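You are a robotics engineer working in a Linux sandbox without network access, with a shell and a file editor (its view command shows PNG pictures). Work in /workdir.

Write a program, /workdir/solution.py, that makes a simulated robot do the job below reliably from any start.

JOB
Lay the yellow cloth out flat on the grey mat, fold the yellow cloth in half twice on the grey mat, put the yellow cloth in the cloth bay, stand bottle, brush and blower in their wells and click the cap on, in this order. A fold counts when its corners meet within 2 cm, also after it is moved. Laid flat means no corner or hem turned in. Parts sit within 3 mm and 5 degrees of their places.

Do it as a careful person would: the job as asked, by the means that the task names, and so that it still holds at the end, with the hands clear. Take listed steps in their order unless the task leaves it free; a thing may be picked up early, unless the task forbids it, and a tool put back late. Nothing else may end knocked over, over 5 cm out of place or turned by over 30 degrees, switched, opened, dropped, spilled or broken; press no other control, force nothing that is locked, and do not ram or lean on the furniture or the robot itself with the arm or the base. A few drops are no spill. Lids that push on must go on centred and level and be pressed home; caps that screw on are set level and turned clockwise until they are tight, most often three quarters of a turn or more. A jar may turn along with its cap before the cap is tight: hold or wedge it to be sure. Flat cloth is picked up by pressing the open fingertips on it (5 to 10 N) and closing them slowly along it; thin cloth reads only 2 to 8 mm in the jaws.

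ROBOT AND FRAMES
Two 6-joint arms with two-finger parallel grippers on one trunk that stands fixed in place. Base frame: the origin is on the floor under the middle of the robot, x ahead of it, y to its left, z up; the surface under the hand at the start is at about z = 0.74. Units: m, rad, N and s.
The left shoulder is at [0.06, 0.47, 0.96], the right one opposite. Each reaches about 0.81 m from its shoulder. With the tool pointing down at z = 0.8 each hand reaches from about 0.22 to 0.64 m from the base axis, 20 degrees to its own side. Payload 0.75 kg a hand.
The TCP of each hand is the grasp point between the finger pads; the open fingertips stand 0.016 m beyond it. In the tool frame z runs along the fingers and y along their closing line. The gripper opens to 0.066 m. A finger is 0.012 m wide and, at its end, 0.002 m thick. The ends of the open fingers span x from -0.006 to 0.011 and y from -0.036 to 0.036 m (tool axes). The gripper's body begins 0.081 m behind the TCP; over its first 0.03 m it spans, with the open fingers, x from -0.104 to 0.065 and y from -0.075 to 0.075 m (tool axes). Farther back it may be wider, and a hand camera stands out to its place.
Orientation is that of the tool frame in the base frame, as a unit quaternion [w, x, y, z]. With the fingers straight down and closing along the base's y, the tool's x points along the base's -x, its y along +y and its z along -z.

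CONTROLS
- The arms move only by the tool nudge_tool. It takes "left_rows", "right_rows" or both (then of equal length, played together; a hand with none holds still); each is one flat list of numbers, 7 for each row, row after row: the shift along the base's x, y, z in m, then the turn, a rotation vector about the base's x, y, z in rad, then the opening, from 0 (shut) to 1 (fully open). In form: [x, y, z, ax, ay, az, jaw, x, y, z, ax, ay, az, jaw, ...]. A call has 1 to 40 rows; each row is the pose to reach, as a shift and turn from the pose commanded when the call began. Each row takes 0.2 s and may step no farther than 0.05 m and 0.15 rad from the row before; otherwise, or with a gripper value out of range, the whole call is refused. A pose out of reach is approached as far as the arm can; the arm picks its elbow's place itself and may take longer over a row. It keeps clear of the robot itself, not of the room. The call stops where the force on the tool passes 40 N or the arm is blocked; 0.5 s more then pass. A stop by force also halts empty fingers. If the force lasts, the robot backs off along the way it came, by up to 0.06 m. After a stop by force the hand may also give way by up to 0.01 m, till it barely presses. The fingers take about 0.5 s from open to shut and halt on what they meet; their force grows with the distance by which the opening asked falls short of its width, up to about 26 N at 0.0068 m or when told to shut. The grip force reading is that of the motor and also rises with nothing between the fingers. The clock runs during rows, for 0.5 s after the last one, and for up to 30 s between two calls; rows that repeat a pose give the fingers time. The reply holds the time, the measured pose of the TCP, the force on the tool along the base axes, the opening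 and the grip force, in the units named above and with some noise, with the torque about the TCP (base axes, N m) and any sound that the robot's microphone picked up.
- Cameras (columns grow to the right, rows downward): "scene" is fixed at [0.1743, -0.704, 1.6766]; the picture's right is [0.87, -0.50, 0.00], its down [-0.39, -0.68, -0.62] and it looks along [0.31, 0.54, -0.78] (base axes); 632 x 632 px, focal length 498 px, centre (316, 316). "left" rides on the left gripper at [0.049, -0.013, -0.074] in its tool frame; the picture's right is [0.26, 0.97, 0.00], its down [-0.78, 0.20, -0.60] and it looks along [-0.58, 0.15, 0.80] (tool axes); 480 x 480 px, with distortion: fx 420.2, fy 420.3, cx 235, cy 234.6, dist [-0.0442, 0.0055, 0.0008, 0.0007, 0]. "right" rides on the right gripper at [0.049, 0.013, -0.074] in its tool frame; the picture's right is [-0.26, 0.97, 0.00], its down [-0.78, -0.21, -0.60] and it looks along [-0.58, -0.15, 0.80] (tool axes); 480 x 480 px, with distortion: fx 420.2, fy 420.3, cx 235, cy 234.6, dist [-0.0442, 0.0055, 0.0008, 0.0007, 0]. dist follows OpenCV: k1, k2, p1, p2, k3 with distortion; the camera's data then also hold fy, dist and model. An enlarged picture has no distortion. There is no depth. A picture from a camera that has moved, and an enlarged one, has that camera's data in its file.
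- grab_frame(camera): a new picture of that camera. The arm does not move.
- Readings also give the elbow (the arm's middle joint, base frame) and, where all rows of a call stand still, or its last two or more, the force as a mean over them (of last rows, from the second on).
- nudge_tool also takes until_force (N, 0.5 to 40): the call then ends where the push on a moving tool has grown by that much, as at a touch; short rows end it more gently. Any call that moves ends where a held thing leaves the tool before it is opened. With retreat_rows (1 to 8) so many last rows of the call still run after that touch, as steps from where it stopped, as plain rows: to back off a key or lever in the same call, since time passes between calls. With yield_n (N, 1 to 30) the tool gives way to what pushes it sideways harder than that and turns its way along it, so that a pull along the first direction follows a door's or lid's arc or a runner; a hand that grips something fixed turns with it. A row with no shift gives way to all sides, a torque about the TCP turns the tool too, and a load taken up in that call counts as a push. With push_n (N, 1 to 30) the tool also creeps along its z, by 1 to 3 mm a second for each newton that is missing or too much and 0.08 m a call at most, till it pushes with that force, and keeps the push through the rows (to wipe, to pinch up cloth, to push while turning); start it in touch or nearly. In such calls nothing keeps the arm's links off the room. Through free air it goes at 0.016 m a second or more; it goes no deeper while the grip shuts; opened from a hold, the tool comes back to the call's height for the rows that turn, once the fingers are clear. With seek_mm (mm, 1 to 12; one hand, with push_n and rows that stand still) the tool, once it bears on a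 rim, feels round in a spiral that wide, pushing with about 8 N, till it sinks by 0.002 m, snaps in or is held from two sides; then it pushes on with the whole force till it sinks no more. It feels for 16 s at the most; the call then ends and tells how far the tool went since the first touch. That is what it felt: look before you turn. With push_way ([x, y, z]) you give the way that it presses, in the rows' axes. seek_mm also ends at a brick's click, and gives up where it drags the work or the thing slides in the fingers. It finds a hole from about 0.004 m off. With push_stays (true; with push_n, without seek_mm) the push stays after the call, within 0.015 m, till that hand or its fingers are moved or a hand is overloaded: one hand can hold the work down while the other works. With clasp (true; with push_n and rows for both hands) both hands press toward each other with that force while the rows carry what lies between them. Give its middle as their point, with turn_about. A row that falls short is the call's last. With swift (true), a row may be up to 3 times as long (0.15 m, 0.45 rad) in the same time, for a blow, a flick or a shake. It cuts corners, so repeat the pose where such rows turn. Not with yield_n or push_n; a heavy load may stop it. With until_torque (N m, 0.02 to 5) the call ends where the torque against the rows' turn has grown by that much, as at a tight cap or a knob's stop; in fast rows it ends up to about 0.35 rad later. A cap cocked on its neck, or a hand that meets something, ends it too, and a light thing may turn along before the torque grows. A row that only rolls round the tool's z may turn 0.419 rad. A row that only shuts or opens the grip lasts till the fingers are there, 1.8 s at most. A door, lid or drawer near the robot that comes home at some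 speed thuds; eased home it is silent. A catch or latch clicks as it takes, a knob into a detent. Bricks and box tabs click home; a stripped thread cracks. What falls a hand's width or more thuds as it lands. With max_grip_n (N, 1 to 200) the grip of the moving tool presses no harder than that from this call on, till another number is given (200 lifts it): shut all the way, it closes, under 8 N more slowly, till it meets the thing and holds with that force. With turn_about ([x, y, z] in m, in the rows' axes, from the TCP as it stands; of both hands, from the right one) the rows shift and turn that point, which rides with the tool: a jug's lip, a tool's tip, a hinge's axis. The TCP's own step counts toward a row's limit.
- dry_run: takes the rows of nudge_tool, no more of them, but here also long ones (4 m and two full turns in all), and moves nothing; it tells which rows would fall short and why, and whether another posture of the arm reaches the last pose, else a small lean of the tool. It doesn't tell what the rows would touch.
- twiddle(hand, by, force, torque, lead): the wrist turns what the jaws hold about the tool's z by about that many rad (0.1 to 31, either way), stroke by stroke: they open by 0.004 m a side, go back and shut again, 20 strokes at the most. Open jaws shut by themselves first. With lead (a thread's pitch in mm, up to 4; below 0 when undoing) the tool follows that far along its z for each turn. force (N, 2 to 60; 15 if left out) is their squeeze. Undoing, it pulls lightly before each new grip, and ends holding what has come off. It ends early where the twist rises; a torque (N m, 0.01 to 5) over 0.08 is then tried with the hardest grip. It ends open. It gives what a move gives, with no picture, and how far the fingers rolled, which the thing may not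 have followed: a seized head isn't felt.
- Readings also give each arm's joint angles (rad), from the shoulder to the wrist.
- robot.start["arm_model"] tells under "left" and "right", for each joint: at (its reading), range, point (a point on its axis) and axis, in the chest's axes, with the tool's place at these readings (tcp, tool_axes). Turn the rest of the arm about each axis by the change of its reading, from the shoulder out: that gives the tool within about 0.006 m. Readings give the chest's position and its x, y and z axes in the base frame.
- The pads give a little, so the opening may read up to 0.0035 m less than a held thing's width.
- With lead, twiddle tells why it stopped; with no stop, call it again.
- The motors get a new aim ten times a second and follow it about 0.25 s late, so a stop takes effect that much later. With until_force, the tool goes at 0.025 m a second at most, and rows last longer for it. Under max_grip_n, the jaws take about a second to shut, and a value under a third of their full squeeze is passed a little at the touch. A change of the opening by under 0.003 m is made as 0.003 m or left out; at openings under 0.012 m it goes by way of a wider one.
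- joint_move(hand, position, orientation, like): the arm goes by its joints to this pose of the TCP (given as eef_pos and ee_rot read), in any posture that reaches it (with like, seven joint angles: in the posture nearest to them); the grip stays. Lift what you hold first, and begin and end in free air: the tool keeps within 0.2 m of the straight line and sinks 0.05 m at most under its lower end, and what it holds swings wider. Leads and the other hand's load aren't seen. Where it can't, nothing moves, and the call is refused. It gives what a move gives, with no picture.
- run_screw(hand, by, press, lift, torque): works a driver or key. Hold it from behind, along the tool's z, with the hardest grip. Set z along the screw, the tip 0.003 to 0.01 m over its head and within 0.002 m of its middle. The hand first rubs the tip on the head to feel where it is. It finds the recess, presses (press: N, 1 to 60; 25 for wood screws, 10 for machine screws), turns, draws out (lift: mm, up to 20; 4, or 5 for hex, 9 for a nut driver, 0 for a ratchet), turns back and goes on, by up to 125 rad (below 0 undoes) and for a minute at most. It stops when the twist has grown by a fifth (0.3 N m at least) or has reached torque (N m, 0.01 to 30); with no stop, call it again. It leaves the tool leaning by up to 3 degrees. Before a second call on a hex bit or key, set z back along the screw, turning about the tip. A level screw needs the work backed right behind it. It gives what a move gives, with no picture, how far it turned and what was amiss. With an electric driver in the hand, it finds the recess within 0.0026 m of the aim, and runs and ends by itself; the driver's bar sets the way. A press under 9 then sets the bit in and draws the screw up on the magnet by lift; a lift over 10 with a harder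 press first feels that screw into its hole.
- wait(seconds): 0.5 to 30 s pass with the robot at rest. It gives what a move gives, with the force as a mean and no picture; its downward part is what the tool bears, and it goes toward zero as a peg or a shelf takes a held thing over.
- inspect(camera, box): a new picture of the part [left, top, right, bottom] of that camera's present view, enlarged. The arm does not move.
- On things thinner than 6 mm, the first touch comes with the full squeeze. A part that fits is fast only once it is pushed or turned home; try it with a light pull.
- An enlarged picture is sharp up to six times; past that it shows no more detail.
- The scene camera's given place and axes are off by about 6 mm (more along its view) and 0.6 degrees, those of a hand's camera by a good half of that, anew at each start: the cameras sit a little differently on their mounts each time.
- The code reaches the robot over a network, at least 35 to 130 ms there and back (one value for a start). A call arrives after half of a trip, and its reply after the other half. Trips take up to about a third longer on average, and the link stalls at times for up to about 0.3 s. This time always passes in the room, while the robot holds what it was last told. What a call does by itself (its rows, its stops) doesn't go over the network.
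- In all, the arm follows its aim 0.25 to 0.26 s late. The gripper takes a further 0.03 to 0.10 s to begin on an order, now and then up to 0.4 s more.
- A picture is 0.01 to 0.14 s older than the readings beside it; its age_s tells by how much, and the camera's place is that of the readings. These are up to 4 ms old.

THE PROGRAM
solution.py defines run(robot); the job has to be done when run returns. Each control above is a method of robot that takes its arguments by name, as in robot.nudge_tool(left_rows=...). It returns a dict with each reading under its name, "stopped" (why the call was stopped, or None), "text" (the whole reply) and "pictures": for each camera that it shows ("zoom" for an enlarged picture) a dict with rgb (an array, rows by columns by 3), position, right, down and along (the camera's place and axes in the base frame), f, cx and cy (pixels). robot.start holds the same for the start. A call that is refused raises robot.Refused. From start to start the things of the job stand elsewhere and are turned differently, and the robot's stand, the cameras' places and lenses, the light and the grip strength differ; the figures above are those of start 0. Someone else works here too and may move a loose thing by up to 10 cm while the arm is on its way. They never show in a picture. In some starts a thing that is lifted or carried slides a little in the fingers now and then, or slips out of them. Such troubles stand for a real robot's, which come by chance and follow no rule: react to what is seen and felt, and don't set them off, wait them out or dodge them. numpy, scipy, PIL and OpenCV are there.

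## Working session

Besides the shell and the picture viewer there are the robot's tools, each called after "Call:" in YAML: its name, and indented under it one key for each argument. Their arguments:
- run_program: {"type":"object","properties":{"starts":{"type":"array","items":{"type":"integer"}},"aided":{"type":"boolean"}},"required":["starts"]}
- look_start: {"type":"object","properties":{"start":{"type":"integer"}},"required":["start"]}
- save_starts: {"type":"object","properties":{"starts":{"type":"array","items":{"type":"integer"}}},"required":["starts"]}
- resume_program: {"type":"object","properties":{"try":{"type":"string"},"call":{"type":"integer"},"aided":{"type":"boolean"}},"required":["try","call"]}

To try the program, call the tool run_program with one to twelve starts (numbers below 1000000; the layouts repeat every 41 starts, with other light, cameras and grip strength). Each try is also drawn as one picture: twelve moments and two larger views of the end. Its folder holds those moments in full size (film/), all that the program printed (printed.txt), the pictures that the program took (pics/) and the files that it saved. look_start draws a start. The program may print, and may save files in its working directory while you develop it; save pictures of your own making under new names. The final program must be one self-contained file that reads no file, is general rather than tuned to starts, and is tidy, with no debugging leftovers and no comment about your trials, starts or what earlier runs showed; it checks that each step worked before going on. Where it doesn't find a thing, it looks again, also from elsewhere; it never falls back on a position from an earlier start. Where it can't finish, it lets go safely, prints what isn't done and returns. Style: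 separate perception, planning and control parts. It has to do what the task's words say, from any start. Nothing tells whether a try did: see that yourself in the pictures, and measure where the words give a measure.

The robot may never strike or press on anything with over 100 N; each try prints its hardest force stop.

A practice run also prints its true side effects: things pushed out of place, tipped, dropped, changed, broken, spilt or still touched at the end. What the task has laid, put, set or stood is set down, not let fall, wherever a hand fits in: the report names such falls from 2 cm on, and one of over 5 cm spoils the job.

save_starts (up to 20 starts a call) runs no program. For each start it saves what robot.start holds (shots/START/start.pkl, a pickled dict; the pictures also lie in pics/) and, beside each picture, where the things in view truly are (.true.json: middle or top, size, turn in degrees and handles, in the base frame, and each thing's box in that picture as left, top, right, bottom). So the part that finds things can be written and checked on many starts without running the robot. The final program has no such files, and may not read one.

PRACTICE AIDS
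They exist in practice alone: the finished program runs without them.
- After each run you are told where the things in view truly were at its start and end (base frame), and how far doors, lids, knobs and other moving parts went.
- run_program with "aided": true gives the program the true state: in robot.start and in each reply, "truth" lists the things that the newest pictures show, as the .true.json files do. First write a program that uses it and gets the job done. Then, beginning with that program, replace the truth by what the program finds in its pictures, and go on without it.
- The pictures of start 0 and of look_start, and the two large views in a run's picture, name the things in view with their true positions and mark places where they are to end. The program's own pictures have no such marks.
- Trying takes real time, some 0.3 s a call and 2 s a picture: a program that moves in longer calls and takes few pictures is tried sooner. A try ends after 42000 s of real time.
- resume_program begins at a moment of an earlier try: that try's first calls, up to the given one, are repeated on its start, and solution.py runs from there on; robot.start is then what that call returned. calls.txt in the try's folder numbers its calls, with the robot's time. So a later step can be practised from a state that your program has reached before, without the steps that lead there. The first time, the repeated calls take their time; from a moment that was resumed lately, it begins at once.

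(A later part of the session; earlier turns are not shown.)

```bash
cd /workdir; cat src/q_job.py; cat dev/jobs.py
```

```text
# ======================================================================================================
# The job
# ======================================================================================================
class Job:
    """The steps in their order. Each begins with a look at what the one before has left."""
    CLOTH_TIME = 1500  # s; after that the cloth is given up
    REFOLD_TIME = 1000  # s; after that a doubtful fold is let stand

    def __init__(self, robot):
        self.rig = Rig(robot)
        self.cloth = self.parts = None
        self.stage = 0  # of the cloth: 0 not folded, 1 folded once, 2 folded twice, 3 brought to the bay
        self.doubts = []
        self.undone = ["lay the cloth flat, fold it twice and put it in the bay"] + [
            f"stand the {name} in its well" for name in WELLS] + ["click the cap on"]

    def check_fold(self, outline, deep, allowed, what):
        """Whether the cloth has the outline of an even fold; late in the job, a fair one will do."""
        excess = Sheet(outline).excess(deep, STRIP_WIDTH)
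        if excess > allowed and self.rig.clock > self.REFOLD_TIME and excess < 0.06:
            self.doubts.append(f"{what} may be uneven")
            return True
        return excess <= allowed

    def start_anew(self, outline, open_corner, why):
        self.stage = 0
        self.cloth.shake_out(outline, open_corner)
        raise Failed(why)

    def advance_cloth(self):
        """The cloth's next step. Gives whether it is seen folded in the bay."""
        cloth, room = self.cloth, self.rig.room
        if self.stage == 0:
            self.doubts = []
            cloth.fold_first(cloth.spread(self.CLOTH_TIME))
        elif self.stage == 1:
            outline = cloth.outline(distance=0.38)
            if not self.check_fold(outline, CLOTH_SIDE - 0.003, 0.028, "the first fold"):
                self.start_anew(outline, 3, "the first fold is uneven")
            cloth.fold_second(cloth.place_strip(outline))
        elif self.stage == 2:
            self.parts.find_case()
            outline = cloth.outline(distance=0.3)
            if not self.check_fold(outline, STRIP_WIDTH + 0.002, 0.035, "the second fold"):
                self.start_anew(outline, 2, "the second fold is uneven")
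            cloth.stow(outline)
        else:
            self.parts.find_case()
            outline = cloth.outline(["right"], 0.3, BAY_FLOOR + 0.004)
            inside = np.abs(room.case.inv()(outline.points[outline.known])[:, :2]).max() < BAY_HALF + 0.006
            if not (inside and self.check_fold(outline, STRIP_WIDTH + 0.002, 0.035, "the cloth in the bay")):
                self.start_anew(outline, 2, "it does not lie well in the bay")
            return True
        self.stage += 1
        return False

    def pack_cloth(self):
        """A step that fails is tried again; cloth that is not as that step needs it is spread anew."""
        failures = 0
        while True:
            try:
                if self.advance_cloth():
                    break
                failures = 0
            except Failed as trouble:
                print("the cloth:", trouble)
                self.cloth.put_down()
                failures += 1
                if self.rig.clock > self.CLOTH_TIME or failures > 8:
                    raise
                self.stage = self.stage if failures < 4 else 0
        self.rig.room.bay_filled = True

    def do(self):
        self.parts = PartWork(self.rig, survey(self.rig))
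        self.cloth = ClothWork(self.rig)
        self.parts.clear_the_way()
        self.pack_cloth()
        self.undone.pop(0)
        for name in PROFILES:
            self.parts.seat(name)
            self.undone.pop(0)

    def stand_clear(self):
        """Set down what is still held, and take the hands away."""
        for step in ([self.cloth.put_down, lambda: self.rig.rest(*HANDS)] if self.cloth else []):
            try:
                step()
            except (Failed, self.rig.robot.Refused) as trouble:
                print("standing clear:", trouble)


def run(robot):
    job = Job(robot)
    try:
        job.do()
    except (Failed, robot.Refused) as trouble:
        print("Stopped:", trouble)
    job.stand_clear()
    print("; ".join(["Not done: " + ", ".join(job.undone) if job.undone else "Done"] + job.doubts))
class TimeUp(BaseException): pass
def setup():
    global w
    robot.rig=rig; watch_parts(d)
    w=d.work=ClothWork(rig); watch_cloth(d)
    w.lax=True; w.v={}
    def after(q,r,a): d.p('   true corners',[tuple(r3(np.array(corner_truth(q,p)))) for p in (0,16,32,48)])
    d.wrap(Square,'faults',after)
    def ears(w,r,q):
        d.events.append(dict(kind='ears',n=d.n,rim=q.rim,lack=q.lack,C=d.cloth()[0],angles=w.angles))
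        d.p('   ears',r,[' '.join('%s%s'%(c[0],'-' if a is None else round(np.degrees(a))) for p,c,a in w.angles if p==k) for k in (0,16,32,48)])
    d.wrap(ClothWork,'blunt_corners',ears)
    def spread0(w,*a): d.stage='spread'; d.t_spread=d.clock
    d.wrap(ClothWork,'spread',lambda w,o,*a:d.P('FLAT after %d'%(d.clock-d.t_spread),d.cloth()[1],*true_shape(d.cloth()[0]),d.n),spread0)
    def f1(w,o): d.stage='f1'; d.C0=d.cloth()[0]
    def f1b(w,r,o): K=d.cloth()[0]; o=np.argsort(K[:,0]); d.far,d.near=[p[np.argsort(d.C0[p,0])] for p in (o[2:],o[:2])]
    d.wrap(ClothWork,'fold_first',f1b,f1)
    def f2(w,o): d.stage='f2'; d.sh=sh=Sheet(o); d.K0=d.cloth()[0]; d.R=np.array([sh.ahead,sh.across,UP]).T
    d.wrap(ClothWork,'fold_second',None,f2)
    def show(what):
        K=d.cloth()[0]; m=K[d.far].mean(0)*[1,1,0]+[0,0,TABLE]; d.p(what,'far',r3((K[d.far]-m)@d.R),'near',r3((K[d.near]-m)@d.R),'near-tip',r3((K[d.near]-rig.tip('left'))@d.R),[rig.opening[h] for h in HANDS])
    plain=lib.far_corner
    def far(view,guess,*a):
        c=plain(view,guess,*a); K=d.cloth()[0]; d.p('meet: miss',None if c is None else r3(((c-guess)@d.R)[:2]),'true',r3(((K[d.far].mean(0)-guess)@d.R)[:2]),'near-far',r3((K[d.near].mean(0)-K[d.far].mean(0))@d.R),'z',r3(rig.tip('left')[2]-TABLE)); return c
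    lib.far_corner=far
    def down(w,*a): rig.look('left'); show('down')
    d.wrap(ClothWork,'let_out',lambda w,r,*a:(rig.look('left'),show('out')),down)
    def clamped(w,r,strip):
        rig.look('right'); rig.look('left'); K=d.cloth()[0]; d.p('clamped: depth',r3(r.depth),'moved',r3((K-d.K0)[d.near]@d.R),'near-tip',r3((K[d.near]-rig.tip('left'))@d.R),rig.opening['left'])
    d.wrap(ClothWork,'clamp_corner',clamped)
    def check(job,o,deep,allowed,what):
        if job.stage==3: return
        sh=Sheet(o); K=d.cloth()[0]; R=np.array([sh.ahead,sh.across,UP]).T; info=('sheet',r3(sh.sides),r3(sh.ragged),'excess',r3(sh.excess(deep,STRIP_WIDTH)),d.n)
        d.events.append(dict(kind='fold',stage=job.stage,n=d.n,points=o.points,known=o.known,C=K,far=d.far,near=d.near))
        if job.stage==1: d.P('F1 far/near',*[r3((K[p[1]]-K[p[0]])@R) for p in (d.far,d.near)],*info)
        else:
            d.P('F2 max',max(misses(K)),'near-far',r3((K[d.near].mean(0)-K[d.far].mean(0))@R),*info); d.zoom(o.centre,.13)
            for v in w.views: rig.magnify(v,sh.corners[2])
    d.wrap(Job,'check_fold',None,check)
    def st(w,o): d.stage='st'; d.K0=d.cloth()[0]
    d.wrap(ClothWork,'stow',None,st)
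    d.wrap(ClothWork,'clamp_square',lambda w,r,sq:(rig.look('right'),d.p('clamped square',rig.opening['right'],'moved',r3((d.cloth()[0]-d.K0)[np.r_[d.far,d.near]]))))
    def layers(what):
        d.zoom(at_height(rig.tip('right')+.09*LEFTWARD,.76),.17)
        inv=rig.room.case.inv(); K=inv(d.cloth()[0])[np.r_[d.far,d.near]]; K=K[[0,1,3,2]] if False else K; T=inv(rig.tip('right')); r=unit(at_height(K[0]-T,0)); R=np.array([r,np.cross(UP,r),UP]).T
        d.p('LAYERS',what,'tip',r3(T-TABLE*UP),'diag %.2f'%bearing(r),r3(norm((K[0]-T)[:2])),'z',r3(K[0,2]-TABLE),r3((K[1:]-K[0])@R),max(misses(K)))
    d.wrap(ClothWork,'stow',lambda w,r,o:layers('released'))
    def bay(w,o,hands=HANDS,distance=.46,z=0):
        if z>BAY_FLOOR:
            K=d.cloth()[0]; P=rig.room.case.inv()(o.points[o.known])[:,:2]; d.P('BAY max',max(misses(K)),r3(rig.room.case.inv()(K).mean(0)),'outline',r3(P.min(0)),r3(P.max(0)),'excess',r3(Sheet(o).excess(.155,.153)),d.n)
    d.wrap(ClothWork,'outline',bay)
    d.wrap(ClothWork,'put_down',None,lambda w:d.p('FAILED',d.stage,sys.exc_info()[1],sys.exc_info()[2] and [x.name for x in traceback.extract_tb(sys.exc_info()[2])[1:] if 'devrun' not in x.filename][-4:]))
    def seat(pw,n): d.stage='parts'
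    d.wrap(PartWork,'seat',None,seat)
def corner_truth(q,place):
    C=d.cloth()[0]; c=C[norm(C-q.rim[place]).argmin()]; return c[2]-TABLE,norm((c-q.rim[place])[:2])
def begin(limit):
    global pw,job
    def watch(rig,*a,**k):
        if d.clock>limit: raise TimeUp
    d.wrap(Rig,'send',None,watch)
    dev_start(d,rig,False); setup(); job=Job(robot); job.rig=rig
    job.parts=pw=PartWork(rig,d.views); job.cloth=w
def full():
    try:
        try:
            os.environ.get('MOCK') or pw.clear_the_way(); d.p('cleared')
            job.pack_cloth()
            rig.sight({'right':rig.room.case([.13,0,.78])},.3); d.zoom(rig.room.case([0,0,.75]),.14)
            for n in PROFILES: pw.seat(n)
            d.P('DONE',job.doubts)
        except Failed as e: d.P('STOPPED',e)
        job.stand_clear()
    except TimeUp: d.P('TIME UP',d.stage)
def resume(run):
    """from the twice folded cloth of an earlier try"""
    global o,sq,case,R
    dev_resume(d,rig,run); setup(); D=load_dev(run); e=[e for e in D['events'] if e['kind']=='fold' and e['stage']==2][0]
    d.far,d.near=e['far'],e['near']; o=Outline.__new__(Outline); o.points,o.known,o.centre=e['points'],e['known'],e['points'].mean(0); sq=Sheet(o)
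    rig.room.pushed_case=case=rig.room.case; d.stage='stow'; d.K0=d.cloth()[0]
def resume_spread(run):
    dev_resume(d,rig,run); setup(); d.stage='spread'; w.middle=at_height(d.cloth()[0].mean(0),TABLE)
def see():
    global o,q
    o=w.outline(); q=Square(o); f=q.faults(.008); c=w.blunt_corners(q)
    d.P('lack',r3(q.lack[::16]),'z,T',[tuple(r3(np.array(corner_truth(q,p)))) for p in (0,16,32,48)],'curls',c,d.cloth()[1],'skew %.1f'%np.degrees(q.skew)); return f
def stack(what,zoom=None,cams=()):
    if zoom is not None: d.zoom(zoom,.17)
    for c in cams: rig.look(c)
    K=rig.room.case.inv()(d.cloth()[0])[np.r_[d.far,d.near]]-[0,0,TABLE]; d.P(what,max(misses(K)),r3(K),'tip',r3(rig.room.case.inv()(rig.tip('right'))-[0,0,TABLE]),rig.opening['right'],d.cloth()[1])
def result():
    o=w.outline(['right'],.3,BAY_FLOOR+.004); stack('END',case([0,0,TABLE]))
def watch_seek(off=0.):
    plain=lib.seat_of; d.off=np.zeros(3)
    def shifted(room,name): s=plain(room,name); o=d.off; d.off=np.zeros(3); return Part(name,s.pose.shifted(o))
    lib.seat_of=shifted
    def sink0(w,n,p): d.off=off*heading(rng.uniform(0,6.3))*rng.uniform(.7,1.3); d.p('SINK',n,r3(d.off)); d.sunk=n
    d.wrap(PartWork,'sink',None,sink0)
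    def rel(): return (np.round(((rig.tool('right')@pw.held).p-plain(rig.room,d.sunk).pose.p)*1e4)/10).tolist()
    def g0(rig,*a,**k):
        if 'seek_mm' in k: d.t0s=d.clock; d.at=rel()
    def g1(rig,r,*a,**k):
        if 'seek_mm' in k: d.P('SEEK',d.sunk,d.at,'->',rel(),'%.0fs'%(d.clock-d.t0s)); d.p([l for l in rig.reply['text'].split('\n') if not l.startswith(('left_','right_','clock','chest'))])
    d.wrap(Rig,'grip',g1,g0)
def parts_only():
    try:
        try:
            for n in PROFILES: pw.seat(n)
            d.P('DONE')
        except Failed as e: d.P('STOPPED',e)
        job.stand_clear()
    except TimeUp: d.P('TIME UP',d.stage)
def resume_flat(run=None):
    """from flat cloth; without a run to take the calibration from, survey first"""
    global o,job,pw
    if run: dev_resume(d,rig,run)
    else:
        robot.start['pictures']={c:robot.grab_frame(camera=c)['pictures'][c] for c in ('scene',)+HANDS}; dev_start(d,rig,True)
    setup(); d.stage='spread'; w.middle=at_height(d.cloth()[0].mean(0),TABLE); o=w.outline()
    job=Job(robot); job.rig=rig; job.cloth=w; job.parts=pw=PartWork.__new__(PartWork); pw.rig,pw.room,pw.calibration,pw.seated,pw.held=rig,rig.room,rig.calibration,[],None
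def strip(what,zoom=True):
    K=d.cloth()[0]; out=[]
    for h in HANDS:
        T=rig.tip(h); k=np.argsort(np.abs(K[:,0]-T[0]))[:2]; k=k[np.argsort(d.C0[k,0])]; out+=[h[0],r3(T[2]-TABLE),r3(K[k[0]]-at_height(T,TABLE)),r3(K[k[1]]-K[k[0]])]
    d.P(what,*out,d.cloth()[1],r3(w.span()))
    if zoom: d.zoom(at_height((rig.tip('left')+rig.tip('right'))/2,TABLE)+.06*LEFTWARD,.2)
def f1_trial():
    def laid(what):
        K=d.cloth()[0]; out=[]; short={}
        for h in HANDS:
            T=rig.tip(h); k=np.argsort(np.abs(d.C0[:,1]-d.T0[h][1]))[:2]; k=k[np.argsort(d.C0[k,0])]; dist=norm((K[k]-T)[:,:2]); short[h]=dist[1]-dist[0]
            out+=[h[0],'h',r3(T[2]-TABLE),'lean',np.round(Hold.of(h,rig.tool(h)).lean[:2],2).tolist(),r3(dist),'gap',r3(K[k[1]]-K[k[0]])]
        d.p('TRIAL',what,*out); d.zoom(at_height((rig.tip('left')+rig.tip('right'))/2,TABLE),.2); return short
    def before(w,holds): d.T0={h:x.tip for h,x in holds.items()}
    d.wrap(ClothWork,'set_fold',lambda w,r,*a:(rig.look('left'),laid('set')),before)
    plain=ClothWork.lay_strip
    def lay_strip(w,holds):
        plain(w,holds); rig.look('left'); short=laid('strip')
        if short['left']>.009:
            w.set_fold(holds)
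            crease=strip_place(w.room); ends=fold_holds(holds,crease+.01*UP,-LEFTWARD)
            ends['left']=ends['left'].at(ends['left'].tip+[0,.012,.024])
            w.lay(ends,-LEFTWARD,.135,.175,.45,1.); rig.look('left'); laid('high'); w.middle=crease+.065*LEFTWARD
    ClothWork.lay_strip=lay_strip
```

```bash
cd /workdir; sed -n 1,330p src/n_cloth.py
```

```text
# ======================================================================================================
# Control: the cloth
# ======================================================================================================
class Tidying:
    """What has been tried on the cloth since it was last laid."""

    def __init__(self):
        self.draws, self.unskews, self.swings, self.swept = 0, 0, 0, set()
        self.way, self.trailed = 1, {}  # of the last draw: its way, and what the faulty corners at its trailing end lacked
        self.laid_skew = None


class ClothWork:
    """Spreads, folds and stows the cloth."""

    def __init__(self, rig):
        self.rig, self.room, self.calibration = rig, rig.room, rig.calibration
        self.middle = self.calibration.mat([0.0, 0.3, TABLE])  # where the cloth is looked for first
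        self.worn, self.opposite = [], False  # where corners were last let go, and whether they were opposite ones
        self.turned = False  # whether the last lay turned the cloth over, which leaves the held hem folded on top
        self.tried = Tidying()
        self.trust_corners = False  # whether the cloth has already been laid anew for a corner that looked blunt
        self.shakes = 0  # how often it has been shaken out
        self.missed = LEVEL  # where a close look last failed to show a tip
        self.views = []  # each hand's last picture for an outline
        self.held = {}  # by hand: the bearing that the held tip points to, from the bearing that the hand faces

    # ------------------------------------------------------------------------------------------ looking
    def outline(self, hands=HANDS, distance=0.46, z=TABLE + 0.002):
        """The cloth's outline, from as many pictures as it takes to see all round it."""
        rig, views = self.rig, []
        elsewhere = [self.calibration.mat([x, y, TABLE]) for x, y in ((0, 0), (0, 0.35), (0, -0.3), (0, 0.6), (0.25, 0.35))]
        targets = {hand: self.middle - 0.03 * unit(at_height(self.middle - SHOULDER[hand], 0)) for hand in hands}
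        for tries in range(8):
            views += rig.sight(targets, distance, swing=0.4 * (tries % 3 - 1) * (tries > 1))
            outline = Outline(views, self.calibration, z)
            if not outline.found and not elsewhere:
                break
            wanted = [elsewhere.pop(0)] if not outline.found else [
                gap for gap in outline.gaps() if all(norm(gap - rig.tip(hand)) > 0.12 for hand in self.held)]
            if outline.found:
                self.middle, self.views = outline.centre, list({view.camera: view for view in views}.values())
                if not wanted or tries >= 3:
                    return outline
            targets = {min(hands, key=lambda hand: norm(point - SHOULDER[hand])): point for point in wanted[::-1]}
        raise Failed("the cloth is not to be seen")

    def close_look(self, hand, z=TABLE + 0.004):
        return Outline([self.rig.look(hand)], self.calibration, z)

    def blunt_corners(self, square):
        """The places of the corners that enlarged pictures show cut short."""
        rig, places, self.angles = self.rig, [], []
        views = self.views + [rig.look("scene")]
        for place in (0, 16, 32, 48):
            corner, angles = square.rim[place], {}
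            if square.lack[place] > 0.02 or place in self.tried.swept and square.lack[place] < 0.0065:
                continue
            for view in views:
                if top_view(view, circle(*corner[:2], 0.012, TABLE, 6), self.calibration.arm)[1].all():
                    angle = Outline([rig.magnify(view, corner)], self.calibration, detail=corner).bluntness(corner)
                    self.angles.append((place, view.camera, angle))
                    angles.update({} if angle is None else {view.camera: angle})
            if angles and (min(angles.values()) > 2.16 or angles.get("scene", 0) > 2.27):
                places.append(place)
        return places

    # ------------------------------------------------------------------------------------------ holding
    def holds(self):
        return {hand: Hold.of(hand, self.rig.tool(hand)) for hand in self.held}

    def grips(self, hand, least=0.0006):
        return least < self.rig.opening[hand] < 0.012

    def approach(self, holds, jaws=None):
        """Bring the hands over their holds, open unless `jaws` says otherwise; an idle hand gets out of the way."""
        goals = {hand: self.rig.arm(hand).joints(hover_over(hold)) for hand, hold in holds.items()}
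        goals.update({hand: resting_joints(self.room, hand) for hand in HANDS if hand not in holds and hand not in self.held})
        self.rig.travel(goals, hold=1, jaws=jaws or {hand: 1.0 for hand in holds})

    def touch(self, holds, jaws, push):
        """From the hover, set the fingertips down and press."""
        rig = self.rig
        rig.glide({hand: [hold.pose.shifted(0.016 * UP)] for hand, hold in holds.items()}, 0.08, jaws=jaws)
        rig.settle({hand: hold.pose.shifted(0.013 * UP) for hand, hold in holds.items()}, 0.002, 2)
        rig.glide({hand: [hold.pose.shifted(0.002 * UP)] for hand, hold in holds.items()}, 0.05)
        rig.grip(jaws, 3, push_n=push, push_way=[0, 0, -1])

    def pinch(self, holds, jaws, push=6.0, rows=4):
        """Press the fingertips down and close them over so many rows."""
        rig = self.rig
        self.touch(holds, jaws, push)
        for _ in range(2):
            closing = {hand: [(1e-4 * (k % 2) * UP, LEVEL, max(0, rig.jaw[hand] * (1 - (k + 1) / rows))) for k in range(rows + 2)]
                       for hand in holds}
            if not rig.send(closing):
                break
        self.held.update({hand: 0.0 for hand in holds})

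    def slide_jaws(self, stays, jaw, rows, still=1, rise=0.0, lean=0.0, **options):
        """Open or shut the jaws while one finger keeps its place: the one on the side `stays`, by hand.

        Meanwhile that finger rises by `rise`, and the hand leans towards it by `lean`."""
        rig, tracks, jaws = self.rig, {}, {}
        times = np.minimum(1, np.arange(1, rows + still + 1) / rows)
        for hand, way in stays.items():
            start, first = Hold.of(hand, rig.tool(hand)), max(rig.jaw[hand], rig.opening[hand] / JAW_SPAN)
            side = np.sign(start.pose.r[:, 1] @ way)
            pivot = start.tip + side * max(first * JAW_SPAN, 0.003) / 2 * start.pose.r[:, 1]
            tracks[hand], jaws[hand] = [], first + times * (jaw - first)
            for t, opening in zip(times, jaws[hand] * JAW_SPAN):
                hold = start.at(start.tip, start.lean + lean * t ** 2 * way)
                hold = hold.at(pivot + t ** 2 * rise * UP - side * max(opening, 0.003) / 2 * hold.pose.r[:, 1])
                tracks[hand].append(rig.arm(hand).joints(hold.pose, rig.joints[hand]))
            if any(q is None for q in tracks[hand]):
                return rig.grip({hand: jaw for hand in stays}, rows, **options)
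        return rig.play({hand: np.array(track) for hand, track in tracks.items()}, jaws, **options)

    def pinch_tips(self, tips, turn=0.0):
        """Pinch tips of the cloth, after a close look at each; a weak pinch is tried again, deeper and wider."""
        rig = self.rig
        joints = rig.joints if self.held else None
        plans = {hand: plan_tip_pinch(self.room, hand, tip, turn, joints) for hand, tip in tips.items()}
        if None in plans.values():
            raise Failed("a corner is out of reach")
        holds = {hand: plan[0] for hand, plan in plans.items()}
        self.approach(holds)
        for hand, tip in tips.items():
            close = Outline([rig.look(hand)], self.calibration)
            near = [other for other in (close.tips if close.found else []) if norm(other.point - tip.point) < 0.025]
            if near:
                shift = min(near, key=lambda other: norm(other.point - tip.point) - 0.01 * other.score).point - tip.point
                moved = holds[hand].at(holds[hand].tip + shift)
                holds[hand] = moved if rig.arm(hand).joints(moved.pose) is not None else holds[hand]
            elif (not close.found or norm(close.points - tip.point).min() > 0.035) and norm(tip.point - self.missed) > 0.02:
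                self.missed = tip.point
                raise Failed("the corner is no longer there")
        self.pinch(holds, {hand: tip.opening / JAW_SPAN for hand, tip in tips.items()})
        again = {hand: hold.at(hold.tip - 0.011 * tips[hand].out) for hand, hold in holds.items() if not self.grips(hand, FIRM_PINCH)}
        if again:
            rig.grip({hand: 0.3 for hand in again}, 2)
            rig.withdraw(again, 0.02)
            self.pinch(again, {hand: tips[hand].opening / JAW_SPAN + 0.12 for hand in again}, 8.0)
        if not all(self.grips(hand) for hand in holds):
            raise Failed("a pinch came up empty")
        self.held.update({hand: bearing(tip.out) - holds[hand].facing for hand, tip in tips.items()})

    def carry(self, stages, speed=0.14):
        """Move the holding hands through stages; fails if the cloth leaves one of them."""
        rig = self.rig
        poses = plan_carry(self.room, rig.joints, stages)
        for _ in range(3):
            stopped = rig.glide(poses, speed)
            if not all(self.grips(hand) for hand in poses):
                raise Failed("the cloth slipped out")
            if not stopped:
                return
            reached = np.sum([[rig.tool(hand).gap(pose)[0] for pose in way] for hand, way in poses.items()], 0).argmin()
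            poses = {hand: way[min(reached + 1, len(way) - 1):] for hand, way in poses.items()}
        raise Failed("the hands were stopped: " + stopped)

    def lay(self, ends, way, length, travel, trail, fullness=1.6, speed=0.11):
        """Lift the cloth clear, and lay it along `way` until the hands are at `ends`."""
        for less in np.arange(0, 0.12, 0.015):
            stages = lay_stages(ends, way, length, travel - less, trail, fullness)
            if can_hold(self.room, stages[0]):
                break
        rising = blend(self.holds(), stages[0], 0.15)
        self.carry([{hand: hold.at(at_height(hold.tip, stages[0][hand].tip[2])) for hand, hold in rising.items()}, stages[0]])
        self.rig.wait(0.8)
        self.carry(stages[1:], speed)

    def release(self, jaw, away=None):
        """Open the holding hands, each moving `away` meanwhile, and draw them back along their fingers."""
        rig, hands = self.rig, list(self.held)
        self.held = {}
        if away:
            rig.shift({hand: [away[hand]] for hand in hands}, 0.03, {hand: jaw for hand in hands})
        else:
            rig.grip({hand: jaw for hand in hands}, 2)
        rig.withdraw(hands)

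    def put_down(self):
        """After a failure: lower what is still held to the table, and let go."""
        empty = {hand: self.held.pop(hand) for hand in list(self.held) if not self.grips(hand)}
        if empty:
            self.rig.grip({hand: 0.5 for hand in empty})
            self.rig.withdraw(empty)
        if len(self.held) == 1:
            self.rig.rest(*(hand for hand in HANDS if hand not in self.held))
        holds = self.holds()
        if holds:
            middle = np.mean([hold.tip for hold in holds.values()], 0)
            height = middle[2] - TABLE
            goal = np.array([self.calibration.mat.p[0] - 0.08, 0.0 if len(holds) == 2 else -0.1 * SIDE[next(iter(holds))], 0.0])
            shift = at_height(goal - middle, 0) * min(1.0, height / 0.1) if height > 0.03 else LEVEL
            self.carry([{hand: hold.at(at_height(hold.tip + shift, TABLE + 0.012)) for hand, hold in holds.items()}])
            self.worn, self.opposite = [self.rig.tip(hand) for hand in holds], False
            self.release(0.6)

    # ---------------------------------------------------------------------------------------- spreading
    def span(self):
        return norm(self.rig.tip("left") - self.rig.tip("right"))

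    def corner_holds(self, middle, way, span, height):
        """Holds for two corners that lead the cloth along `way`, each hand turned as its corner would have it."""
        holds = {}
        for hand, hold in self.holds().items():
            tip = at_height(middle - SIDE[hand] * span / 2 * LEFTWARD, TABLE + height)
            facing = hold.facing + wrap(bearing(way - SIDE[hand] * LEFTWARD) - hold.facing - self.held[hand])
            home = bearing(tip - SHOULDER[hand])
            holds[hand] = Hold(tip, np.clip(facing, home - 2.2, home + 2.2))
        return holds

    def take_from_heap(self, outline):
        """Draw the likeliest corner out to the right, and take the end of the hem that trails from it as well."""
        rig, mat = self.rig, self.calibration.mat
        hand, tip = first_corner(self.room, outline, self.worn)
        self.pinch_tips({hand: tip})
        place = np.array([mat.p[0] - 0.07, -0.03, TABLE])
        if hand == "left":
            self.drag("left", place + 0.012 * UP, 0.1)
            self.release(0.6)
            self.middle = place + 0.12 * LEFTWARD
            self.pinch_tips({"right": self.outline(["left"], 0.4).tip_near(place - 0.02 * LEFTWARD)})
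        for hang in (True,) if self.worn else (False, True):
            self.drag("right", place - (0.17 if hang else 0.07) * LEFTWARD + 0.07 * UP, 0.07, 0.5 * LEFTWARD, hang)
            self.middle = at_height(rig.tip("right") + 0.17 * LEFTWARD, TABLE)
            outline = self.outline(["left"], 0.42)
            tip = second_corner(self.room, outline, rig.tip("right"), rig.joints, hang)
            if tip is not None:
                self.pinch_tips({"left": tip})
                return outline
        raise Failed("no second corner is in reach")

    def drag(self, hand, goal, lift, lean=LEVEL, hang=False):
        """Lift a held tip and draw it to the goal, where it points to the right. With `hang`, the cloth first hangs from it."""
        hold = self.holds()[hand]
        home = bearing(goal - SHOULDER[hand])
        end = Hold(goal, np.clip(hold.facing + wrap(-np.pi / 2 - hold.facing - self.held[hand]), home - 1.9, home + 1.9), lean)
        if hang:
            self.lay({hand: end}, -LEFTWARD, 0.29, 0.36, 0.0, speed=0.16)
        else:
            ways = [hold.towards(end, t) for t in (0.25, 0.7)]
            self.carry([{hand: way.at(at_height(way.tip, TABLE + lift))} for way in ways] + [{hand: end}])

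    def stretch(self, middle, way):
        """Draw the two held corners apart until the cloth between them is taut. Gives their distance."""
        self.carry([self.corner_holds(middle, way, max(0.2, min(self.span(), 0.27)), 0.1)])
        for _ in range(10):
            before = self.span()
            self.rig.grip({"left": 0.0}, 10, push_n=3, push_way=[0, 1, 0])
            if not all(self.grips(hand) for hand in HANDS):
                raise Failed("the cloth slipped out")
            if self.span() < before + 0.006 or self.span() > 0.35:
                break
        return self.span()

    def lay_anew(self, outline, square):
        """Lay the cloth by a pair of good corners. First it is turned if they are out of reach, or opened if it lies doubled."""
        if square is not None:
            pairs = side_candidates(outline, square, self.worn, self.turned)
        elif self.opposite:
            pairs = apex_candidates(outline, self.worn)
        elif self.worn and lies_doubled(outline):
            return self.shake_out(outline, (3 - self.shakes) % 4)
        else:
            pairs = edge_candidates(outline, self.worn, self.turned) if self.worn else []
        best, a, b = max(pairs, key=lambda pair: pair[0], default=(0, None, None))
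        may_swing = pairs and outline.area > 0.4 * CLOTH_SIDE ** 2 and self.tried.swings < 2
        tips = choose_pair(self.room, [pair for pair in pairs if pair[0] > 0.35 * best or not may_swing], outline.centre)
        if tips is None and may_swing:
            return self.swing(outline, (a.point + b.point) / 2)
        return self.spread_once(outline, tips, square is not None)

    def spread_once(self, outline, tips, lies_open):
        """Take two corners, let the cloth hang from them, and lay it down again, with each face up in turn.

        What is turned under comes on top when the cloth is turned over, and there it unrolls as it trails.
        Held by opposite corners, it is laid so that the other two show."""
        if tips is None:
            self.turned = self.opposite = False
            outline = self.take_from_heap(outline)
        else:
            self.pinch_tips(tips, edge_turn(tips))
        out = AHEAD if leads_ahead(self.rig.tip("left"), self.rig.tip("right"), outline.centre) else -AHEAD
        span, self.tried = 0.305 - sum(0.014 if tip.square else 0.022 for tip in (tips or {}).values()), Tidying()
        if not lies_open or tips is None or self.span() < span - 0.02:
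            span = self.stretch(np.array([cloth_place(self.room, -1)[0], -0.02, 0]), out) - 0.008
        self.opposite = span > 0.297
        self.turned = not (self.turned or self.opposite)
        way = -AHEAD if self.opposite else -out if self.turned else out
        for end, travel in lay_places(self.room, way, not (self.turned or self.opposite)):
            ends = self.corner_holds(end, out, span - 0.006, 0.016 if self.turned else 0.006)
            if can_hold(self.room, ends):
                break
        self.lay(ends, way, 0.275 if self.turned else 0.285, travel, 0.3 * (way[0] < 0), 1.25, 0.15)
        self.worn = [end.tip + 0.01 * unit(way - SIDE[hand] * LEFTWARD) for hand, end in ends.items()]
        self.release(0.5)
        self.middle = at_height(end - 0.14 * way, TABLE)

    def stroke(self, strokes, speed=0.05):
        """Press the shut fingertips down and slide them along."""
        rig, shut = self.rig, {hand: 0.0 for hand in strokes}
        firsts, lasts = ({hand: holds[k] for hand, holds in strokes.items()} for k in (0, -1))
        self.approach(firsts, shut)
        self.touch(firsts, shut, 5.0)
        for ahead in (1, -1, -1):
            rig.glide({hand: [hold.at(at_height(hold.tip, rig.tip(hand)[2])).pose for hold in holds[ahead:]]
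                       for hand, holds in strokes.items()}, speed, push_n=5.0, push_way=[0, 0, -1])
            if all(norm((rig.tip(hand) - last.tip)[:2]) < 0.002 for hand, last in lasts.items()):
                break
        rig.glide({hand: [rig.tool(hand).shifted(0.015 * UP), hover_over(last)] for hand, last in lasts.items()}, 0.1)

    def swing(self, outline, edge):
        """Turn the cloth on the mat, for the side at the point `edge` to come within reach."""
        self.tried.swings += 1
        strokes, motion = plan_swing(self.room, outline, edge)
        self.stroke(strokes, 0.07)
        self.worn, self.middle = [motion(point) for point in self.worn], motion(outline.centre)

    def sweep(self, hand, first, last):
        """Push a corner that is turned in on top back out with a skimming finger, and bend its crease the other way."""
        rig, jaws = self.rig, {hand: 0.032 / JAW_SPAN}
        self.approach({hand: first}, jaws)
        rig.glide({hand: [first.pose.shifted(0.011 * UP)]}, 0.08)
        rig.settle({hand: first.pose.shifted(0.011 * UP)}, 0.002, 2)
        rig.glide({hand: [last.pose.shifted(0.011 * UP)]}, 0.05)
        rig.glide({hand: [last.pose]}, 0.04)
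        rig.grip(jaws, 3, push_n=6.0, push_way=[0, 0, -1])
```

```bash
cd /workdir; sed -n 331,620p src/n_cloth.py
```

```text
        rig.grip({hand: 0.025 / JAW_SPAN}, 3)
        rig.shift({hand: [0.03 * UP, 0.02 * UP]}, 0.08)
        rig.withdraw([hand], 0.025)

    def sweep_corners(self, square, places):
        """Sweep those of these corners that are in reach and have not been swept. Gives whether there were any."""
        plans = {place: plan_sweep(self.room, square, place) for place in places if place not in self.tried.swept}
        for place, plan in plans.items():
            if plan:
                self.tried.swept.add(place)
                self.sweep(*plan)
        return any(plans.values())

    def draw(self, outline, square, middle):
        """Draw the cloth over the mat. That pulls out its pleats, and unrolls what is turned under at its trailing end."""
        self.stroke(plan_drag(self.room, outline, square, middle))
        self.worn, self.middle = [point + middle - square.pose.p for point in self.worn], middle

    def on_mat(self, points):
        return np.abs(self.calibration.mat.inv()(points)[:, :2]).max() < MAT_HALF + 0.003

    def draw_over(self, outline, square, faults):
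        """Draw the cloth so that its worst fault trails, or else the way that there is room for."""
        tried = self.tried
        worst = square.rim[max(faults, key=lambda place: square.lack[place])] if faults and tried.draws else LEVEL
        goals = {way: draw_goal(self.room, square, way, 0.01 + 2 * square.lack.max()) for way in (1, -1)}
        way = 1 if worst[0] < square.pose.p[0] else -1
        tried.way = way if way * (goals[way] - square.pose.p)[0] > 0.012 else -way
        tried.draws += 1
        self.draw(outline, square, goals[tried.way])
        tried.trailed = {place: square.lack[place] for place in ((0, 48) if tried.way > 0 else (16, 32)) if place in faults}

    def tidy(self, outline, square):
        """The next step with cloth that lies about square. Gives whether it needs none."""
        tried, lack = self.tried, square.lack
        faults = square.faults(0.008 + 0.0007 * tried.draws)
        if self.turned:  # the corners that are to be held next must be open
            ears = [place for place in faults if place % 16 == 0 and 0.012 < lack[place] < 0.035 and square.support > 0.55
                    and all(norm(square.rim[place] - point) > 0.09 for point in self.worn)]
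            self.sweep_corners(square, ears) or self.lay_anew(outline, square)
            return False
        hopeless = tried.swings or square.support < 0.42 or max(lack[8], lack[40]) > 0.025
        ears = [place for place in faults if place % 16 == 0 and lack[place] < 0.04 and (place in tried.trailed or tried.draws >= 2)]
        if not hopeless and self.sweep_corners(square, ears):
            return False
        blunt = [] if hopeless or self.trust_corners or square.support < 0.6 or faults and not tried.draws else self.blunt_corners(square)
        stuck = any(lack[place] > max(0.0125, 0.8 * before) for place, before in tried.trailed.items())
        if hopeless or stuck or blunt and tried.draws >= 2 or faults and lack.max() > (0.07, 0.05, 0.035, 0.02, 0)[min(tried.draws, 4)]:
            self.trust_corners |= bool(blunt) and not faults
            self.lay_anew(outline, square)
            return False
        tried.laid_skew = square.skew if tried.laid_skew is None else tried.laid_skew
        skew = square.skew + np.clip(0.8 * tried.laid_skew, -0.0175, 0.0175)  # some of the skew comes back in folding
        if faults or blunt or (not tried.draws and lack.max() > 0.006) or (tried.draws < 6 and not self.on_mat(outline.points)):
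            self.draw_over(outline, square, faults + blunt)
        elif abs(skew) > 0.016 and tried.unskews < 2:
            tried.unskews += 1
            self.stroke(plan_unskew(self.room, outline, square, skew + 0.019 * np.sign(skew)))
        else:
            return True
        return False

    def spread(self, deadline):
        """Lay the cloth and tidy it, again and again, until it is flat on the mat. Gives its outline."""
        self.tried, self.trust_corners = Tidying(), False
        while self.rig.clock < deadline:
            outline = self.outline()
            trusted = -unit(np.mean(self.worn, 0) - outline.centre) if self.worn and not self.tried.draws else self.tried.way * AHEAD
            square = Square(outline, trusted) if outline.area > 0.62 * CLOTH_SIDE ** 2 else None
            try:
                if square is None or square.support < 0.3:
                    self.lay_anew(outline, None)
                elif self.tidy(outline, square):
                    return outline
            except Failed as trouble:
                print("spreading:", trouble)
                self.put_down()
        raise Failed("the cloth does not lie flat")

    # ------------------------------------------------------------------------------------------ folding
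    def fold_first(self, outline):
        """Pinch the cloth at the middles of its left and right edges, lift it, turn it, and lay both halves down together.

        The strip then points at the robot, with its fold on the right."""
        sheet = Sheet(outline)
        near_right, far_right, far_left, near_left = sheet.corners
        edges = {"left": (near_left + far_left) / 2, "right": (near_right + far_right) / 2}
        drift = {"left": -0.002, "right": 0.0055}  # of a pinch, ahead
        points = {hand: edge + SIDE[hand] * 0.011 * sheet.across - drift[hand] * sheet.ahead for hand, edge in edges.items()}
        holds = plan_fold_pinches(self.room, points, np.pi / 2)
        self.approach(holds)
        offsets = [self.close_look(hand).offset(edge, -SIDE[hand] * sheet.across) for hand, edge in edges.items()]
        if any(offset is None or abs(offset) > 0.008 for offset in offsets):
            raise Failed("the cloth is no longer there")
        self.pinch(holds, {hand: 0.55 for hand in HANDS})
        self.rig.shift({hand: [0.012 * UP] for hand in HANDS}, 0.02)
        if not all(self.grips(hand) for hand in holds):
            raise Failed("a pinch came up empty")
        holds = self.holds()
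        self.set_fold(holds)
        self.lay_strip(holds)
        self.release(0.2, {hand: -0.004 * LEFTWARD for hand in HANDS})

    def set_fold(self, holds):
        """Lay both halves down where the fingers can lean back at them, and then bend them back at the fingertips.

        A pinch leaves them splayed, and the half that leads would buckle if it were laid by upright fingers."""
        way, farthest = heading(np.pi + 0.72), min(0.645, room_ahead(self.room, (-0.1, -0.02), 0.028))
        ends = fold_holds(holds, np.array([farthest - 0.227, -0.062, TABLE + 0.011]), way)
        self.lay(ends, way, 0.14, 0.175, 0.6, 1.0)
        self.carry([{hand: end.at(end.tip + 0.025 * way - 0.005 * UP, end.lean + 0.4 * way) for hand, end in ends.items()}], 0.06)

    def lay_strip(self, holds):
        crease = strip_place(self.room)
        self.lay(fold_holds(holds, crease + 0.01 * UP, -LEFTWARD), -LEFTWARD, 0.14, 0.175, 0.45, 1.0)
        self.middle = crease + 0.065 * LEFTWARD

    def place_strip(self, outline):
        """The strip's outline, after drawing it back to where both hands reach its ends if it has left that place."""
        strokes = plan_strip_drag(self.room, Sheet(outline))
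        if strokes is None:
            return outline
        self.stroke(strokes)
        self.middle = strip_place(self.room) + 0.065 * LEFTWARD
        return self.outline(distance=0.38)

    def scoop(self, hand, scoop, skim):
        """From the hover, feel for the mat, skim over it in under the edge, and shut the upper finger on the cloth."""
        rig, floor = self.rig, 0.0
        rig.glide({hand: [scoop.pose(-0.016, 0.012)]}, 0.08)
        for _ in range(2):
            aim = floor - 0.003
            rig.glide({hand: [scoop.pose(-0.016, aim)]}, 0.04)
            floor = rig.tip(hand)[2] - scoop.pose(0, 0)(TIP)[2]
            if floor > aim + 0.0015:
                break
        for depth in (-0.013, scoop.depth / 2, scoop.depth):
            rig.glide({hand: [scoop.pose(depth, floor + skim + 0.25 * max(0, depth - 0.008))]}, 0.03)
        if self.slide_jaws({hand: -scoop.inward}, 0.0, 4, still=2, rise=0.003):
            rig.grip({hand: 0.0}, 2)
        self.held[hand] = 0.0

    def clamp(self, hand, scoop, thinnest, thickest):
        """Scoop, each time skimming lower, until the jaws read a thickness between these."""
        rig = self.rig
        for skim in (0.001, -0.001, -0.002):
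            if hand in self.held:
                self.slip_out(hand, scoop, 0.0)
                rig.glide({hand: [scoop.hover]}, 0.06, jaws={hand: scoop.opening / JAW_SPAN})
            self.scoop(hand, scoop, skim)
            if thinnest < rig.opening[hand] < thickest:
                break

    def clamp_corner(self, strip):
        """Clamp both layers of the strip's open near corner with the left hand. Gives the scoop.

        They lie too flat for that, so the right hand first gathers them into an arch."""
        rig, way, across, corner = self.rig, strip.ahead, strip.across, strip.corners[3]
        spare = np.clip(2 * (strip.sides[3] - STRIP_WIDTH), 0, 0.012)  # how far one layer may lie short of the other
        for look in (True, False):
            scoop = plan_scoop(self.room, "left", corner + 0.029 * way, -across, way, 0.03 + spare, 0.014 + spare)
            helper = Hold(scoop.edge - (0.027 + scoop.depth) * across, bearing(across), 0.45 * across)
            if look:
                rig.travel({"left": rig.arm("left").joints(scoop.hover), "right": rig.arm("right").joints(hover_over(helper))},
                           hold=1, jaws={"left": scoop.opening / JAW_SPAN, "right": 1.0})
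                corner = self.close_look("right").corner(corner, -way, across)
                if corner is None:
                    raise Failed("the cloth is no longer there")
        self.touch({"right": helper}, {"right": 0.76}, 6.0)
        rig.grip({"right": 0.545}, 3)
        self.clamp("left", scoop, 0.0018, 0.0055)
        rig.shift({"right": [0.006 * UP]}, 0.03)
        rig.grip({"right": 1.0})
        rig.withdraw(["right"])
        if not self.grips("left"):
            raise Failed("a clamp came up empty")
        return scoop

    def fold_second(self, outline):
        """Turn the strip's near end over on to its far end, with a clamp on each side."""
        rig, strip = self.rig, Sheet(outline)
        way, across = strip.ahead, strip.across
        left = self.clamp_corner(strip)
        right = Scoop(strip.corners[0] + 0.024 * way, across, way, 0.036, 0.03, slant=0.0)
        self.pinch_edge("right", right.edge, across, right.opening / JAW_SPAN)
        rig.glide({"left": [rig.tool("left").shifted(0.008 * UP + 0.004 * across)],
                   "right": [plan_lean_over(self.room, "right", rig.tip("right") + 0.012 * UP - 0.008 * across, right)]}, 0.06)
        overhang = 0.024 * way + (0.01 + left.depth / 2) * across  # of the held corners beyond the left fingertips, in the end
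        corner = strip.corners[2] - 0.009 * way - 0.007 * across
        back, flips = plan_flips(self.room, rig.joints, {"left": left, "right": right}, corner - overhang)
        if back:
            rig.shift({hand: [-back * way] for hand in HANDS}, 0.05)
        rig.glide({hand: poses[:-2] for hand, poses in flips.items()}, 0.1)
        self.meet_corner({hand: poses[-2:] for hand, poses in flips.items()}, corner - back * way, strip)
        if not all(self.grips(hand) for hand in HANDS):
            raise Failed("the cloth slipped out")
        self.let_out(left, right)
        self.middle = strip.centre + CLOTH_SIDE / 4 * way

    def meet_corner(self, ways, expected, strip):
        """Come down along these poses, shifted by as much as the strip's far corner is seen to have moved."""
        rig = self.rig
        seen = far_corner(rig.look("left"), expected, strip.ahead, strip.across)
        moved = LEVEL if seen is None else at_height(seen - expected, 0)
        for by in np.linspace(moved * min(1.0, 0.02 / (norm(moved) + 1e-9)), LEVEL, 4):
            shifted = {hand: [pose.shifted(by) for pose in way] for hand, way in ways.items()}
            if all(straight_path(rig.arm(hand), rig.joints[hand], way) is not None for hand, way in shifted.items()):
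                break
        rig.glide(shifted, 0.06, hold=1)

    def let_out(self, left, right):
        """Let the folded side go first, then the corners."""
        self.slip_out("right", right, 0.022)
        self.slip_out("left", left, 0.004)
        self.rig.shift({hand: [0.028 * UP + share * left.inward for share in (0, -0.01, -0.02)] for hand in HANDS}, 0.06)
        self.rig.withdraw(HANDS, 0.03)

    def slip_out(self, hand, scoop, rise):
        """Open a clamp a little, and draw it out sideways."""
        del self.held[hand]
        self.slide_jaws({hand: -scoop.inward}, 0.25, 3)
        self.rig.shift({hand: [rise * UP - (scoop.depth + 0.016) * unit(at_height(self.rig.tool(hand).r[:, 2], 0))]}, 0.04)

    def pinch_edge(self, hand, edge, inward, jaw):
        """Press one fingertip on the cloth and keep it there, while the other pushes the edge against it."""
        rig = self.rig
        for push in (6.0, 5.0, 7.0):
            self.approach({hand: plan_edge_pinch(self.room, hand, edge, inward, jaw * JAW_SPAN)})
            offset = self.close_look(hand, z=TABLE + 0.008).offset(edge, -inward, 0.012)
            if offset is None:
                raise Failed("the cloth is no longer there")
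            self.touch({hand: plan_edge_pinch(self.room, hand, edge - offset * inward, inward, jaw * JAW_SPAN)}, {hand: jaw}, push)
            self.slide_jaws({hand: inward}, 0.0, 7, still=2, lean=0.2)
            if self.grips(hand):
                self.held[hand] = 0.0
                return
            rig.shift({hand: [0.006 * UP]}, 0.03, {hand: max(0.3, rig.opening[hand] / JAW_SPAN)})
            rig.withdraw([hand], 0.04)
        raise Failed("a pinch came up empty")

    # ------------------------------------------------------------------------------------------ stowing
    def clamp_square(self, square):
        """Clamp all layers of the folded cloth at its closed corner, while the left hand holds it down if it can."""
        rig, corner, inward = self.rig, square.corners[0], unit(square.ahead + square.across)
        points = [corner + across * square.across + ahead * square.ahead for ahead in (0.075, 0.05, 0.025) for across in (0.11, 0.13)]
        pin = plan_pin(self.room, "left", points, -0.3 * square.across)
        aside = rig.arm("left").joints(hover_over(pin)) if pin else resting_joints(self.room, "left")
        for look in (True, False):
            scoop = plan_scoop(self.room, "right", corner, inward, np.cross(inward, UP), 0.048, 0.034)
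            if look:
                rig.travel({"right": rig.arm("right").joints(scoop.hover), "left": aside},
                           hold=1, jaws={"right": scoop.opening / JAW_SPAN, "left": 0.0})
                seen = self.close_look("right").corner(corner, -square.ahead, -square.across)
                if seen is None:
                    raise Failed("the cloth is no longer there")
                corner = (corner + seen) / 2 if norm(seen - corner) < 0.012 else seen
        if pin:
            self.touch({"left": pin}, {"left": 0.0}, 5.0)
        self.clamp("right", scoop, 0.0028, 0.011)
        if pin:
            rig.withdraw(["left"], 0.08)
        if not self.grips("right"):
            raise Failed("a clamp came up empty")

    def stow(self, outline):
        """Take the folded cloth by its closed corner, and draw it over the case's wall into the bay."""
        self.clamp_square(Sheet(outline))
        self.carry(stow_stages(self.room, self.holds()["right"]), 0.08)
        self.release(0.35, {"right": 0.004 * UP - 0.006 * unit(self.holds()["right"].lean)})
        self.middle = self.room.case([0, 0, TABLE])

    def shake_out(self, outline, corner):
        """Lift badly folded cloth by its top layer near an open corner, so that it falls open, and lay it down."""
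        rig, self.shakes = self.rig, self.shakes + 1
        hold = plan_shake(self.room, Sheet(outline), corner)
        self.approach({"right": hold})
        for jaw, push in ((0.6, 6.0), (0.75, 8.0), (0.5, 10.0)):
            if self.held:
                rig.grip({"right": 0.3}, 2)
                rig.withdraw(["right"], 0.02)
            self.pinch({"right": hold}, {"right": jaw}, push)
            if self.grips("right", FIRM_PINCH):
                break
        if not self.grips("right"):
            raise Failed("a pinch came up empty")
        place = cloth_place(self.room, -1)
        self.drag("right", at_height(place - 0.06 * LEFTWARD, TABLE + 0.012), 0.0, hang=True)
        self.worn, self.opposite, self.turned, self.tried = [rig.tip("right")], False, False, Tidying()
        self.release(0.6)
        self.middle = place + 0.05 * LEFTWARD
```

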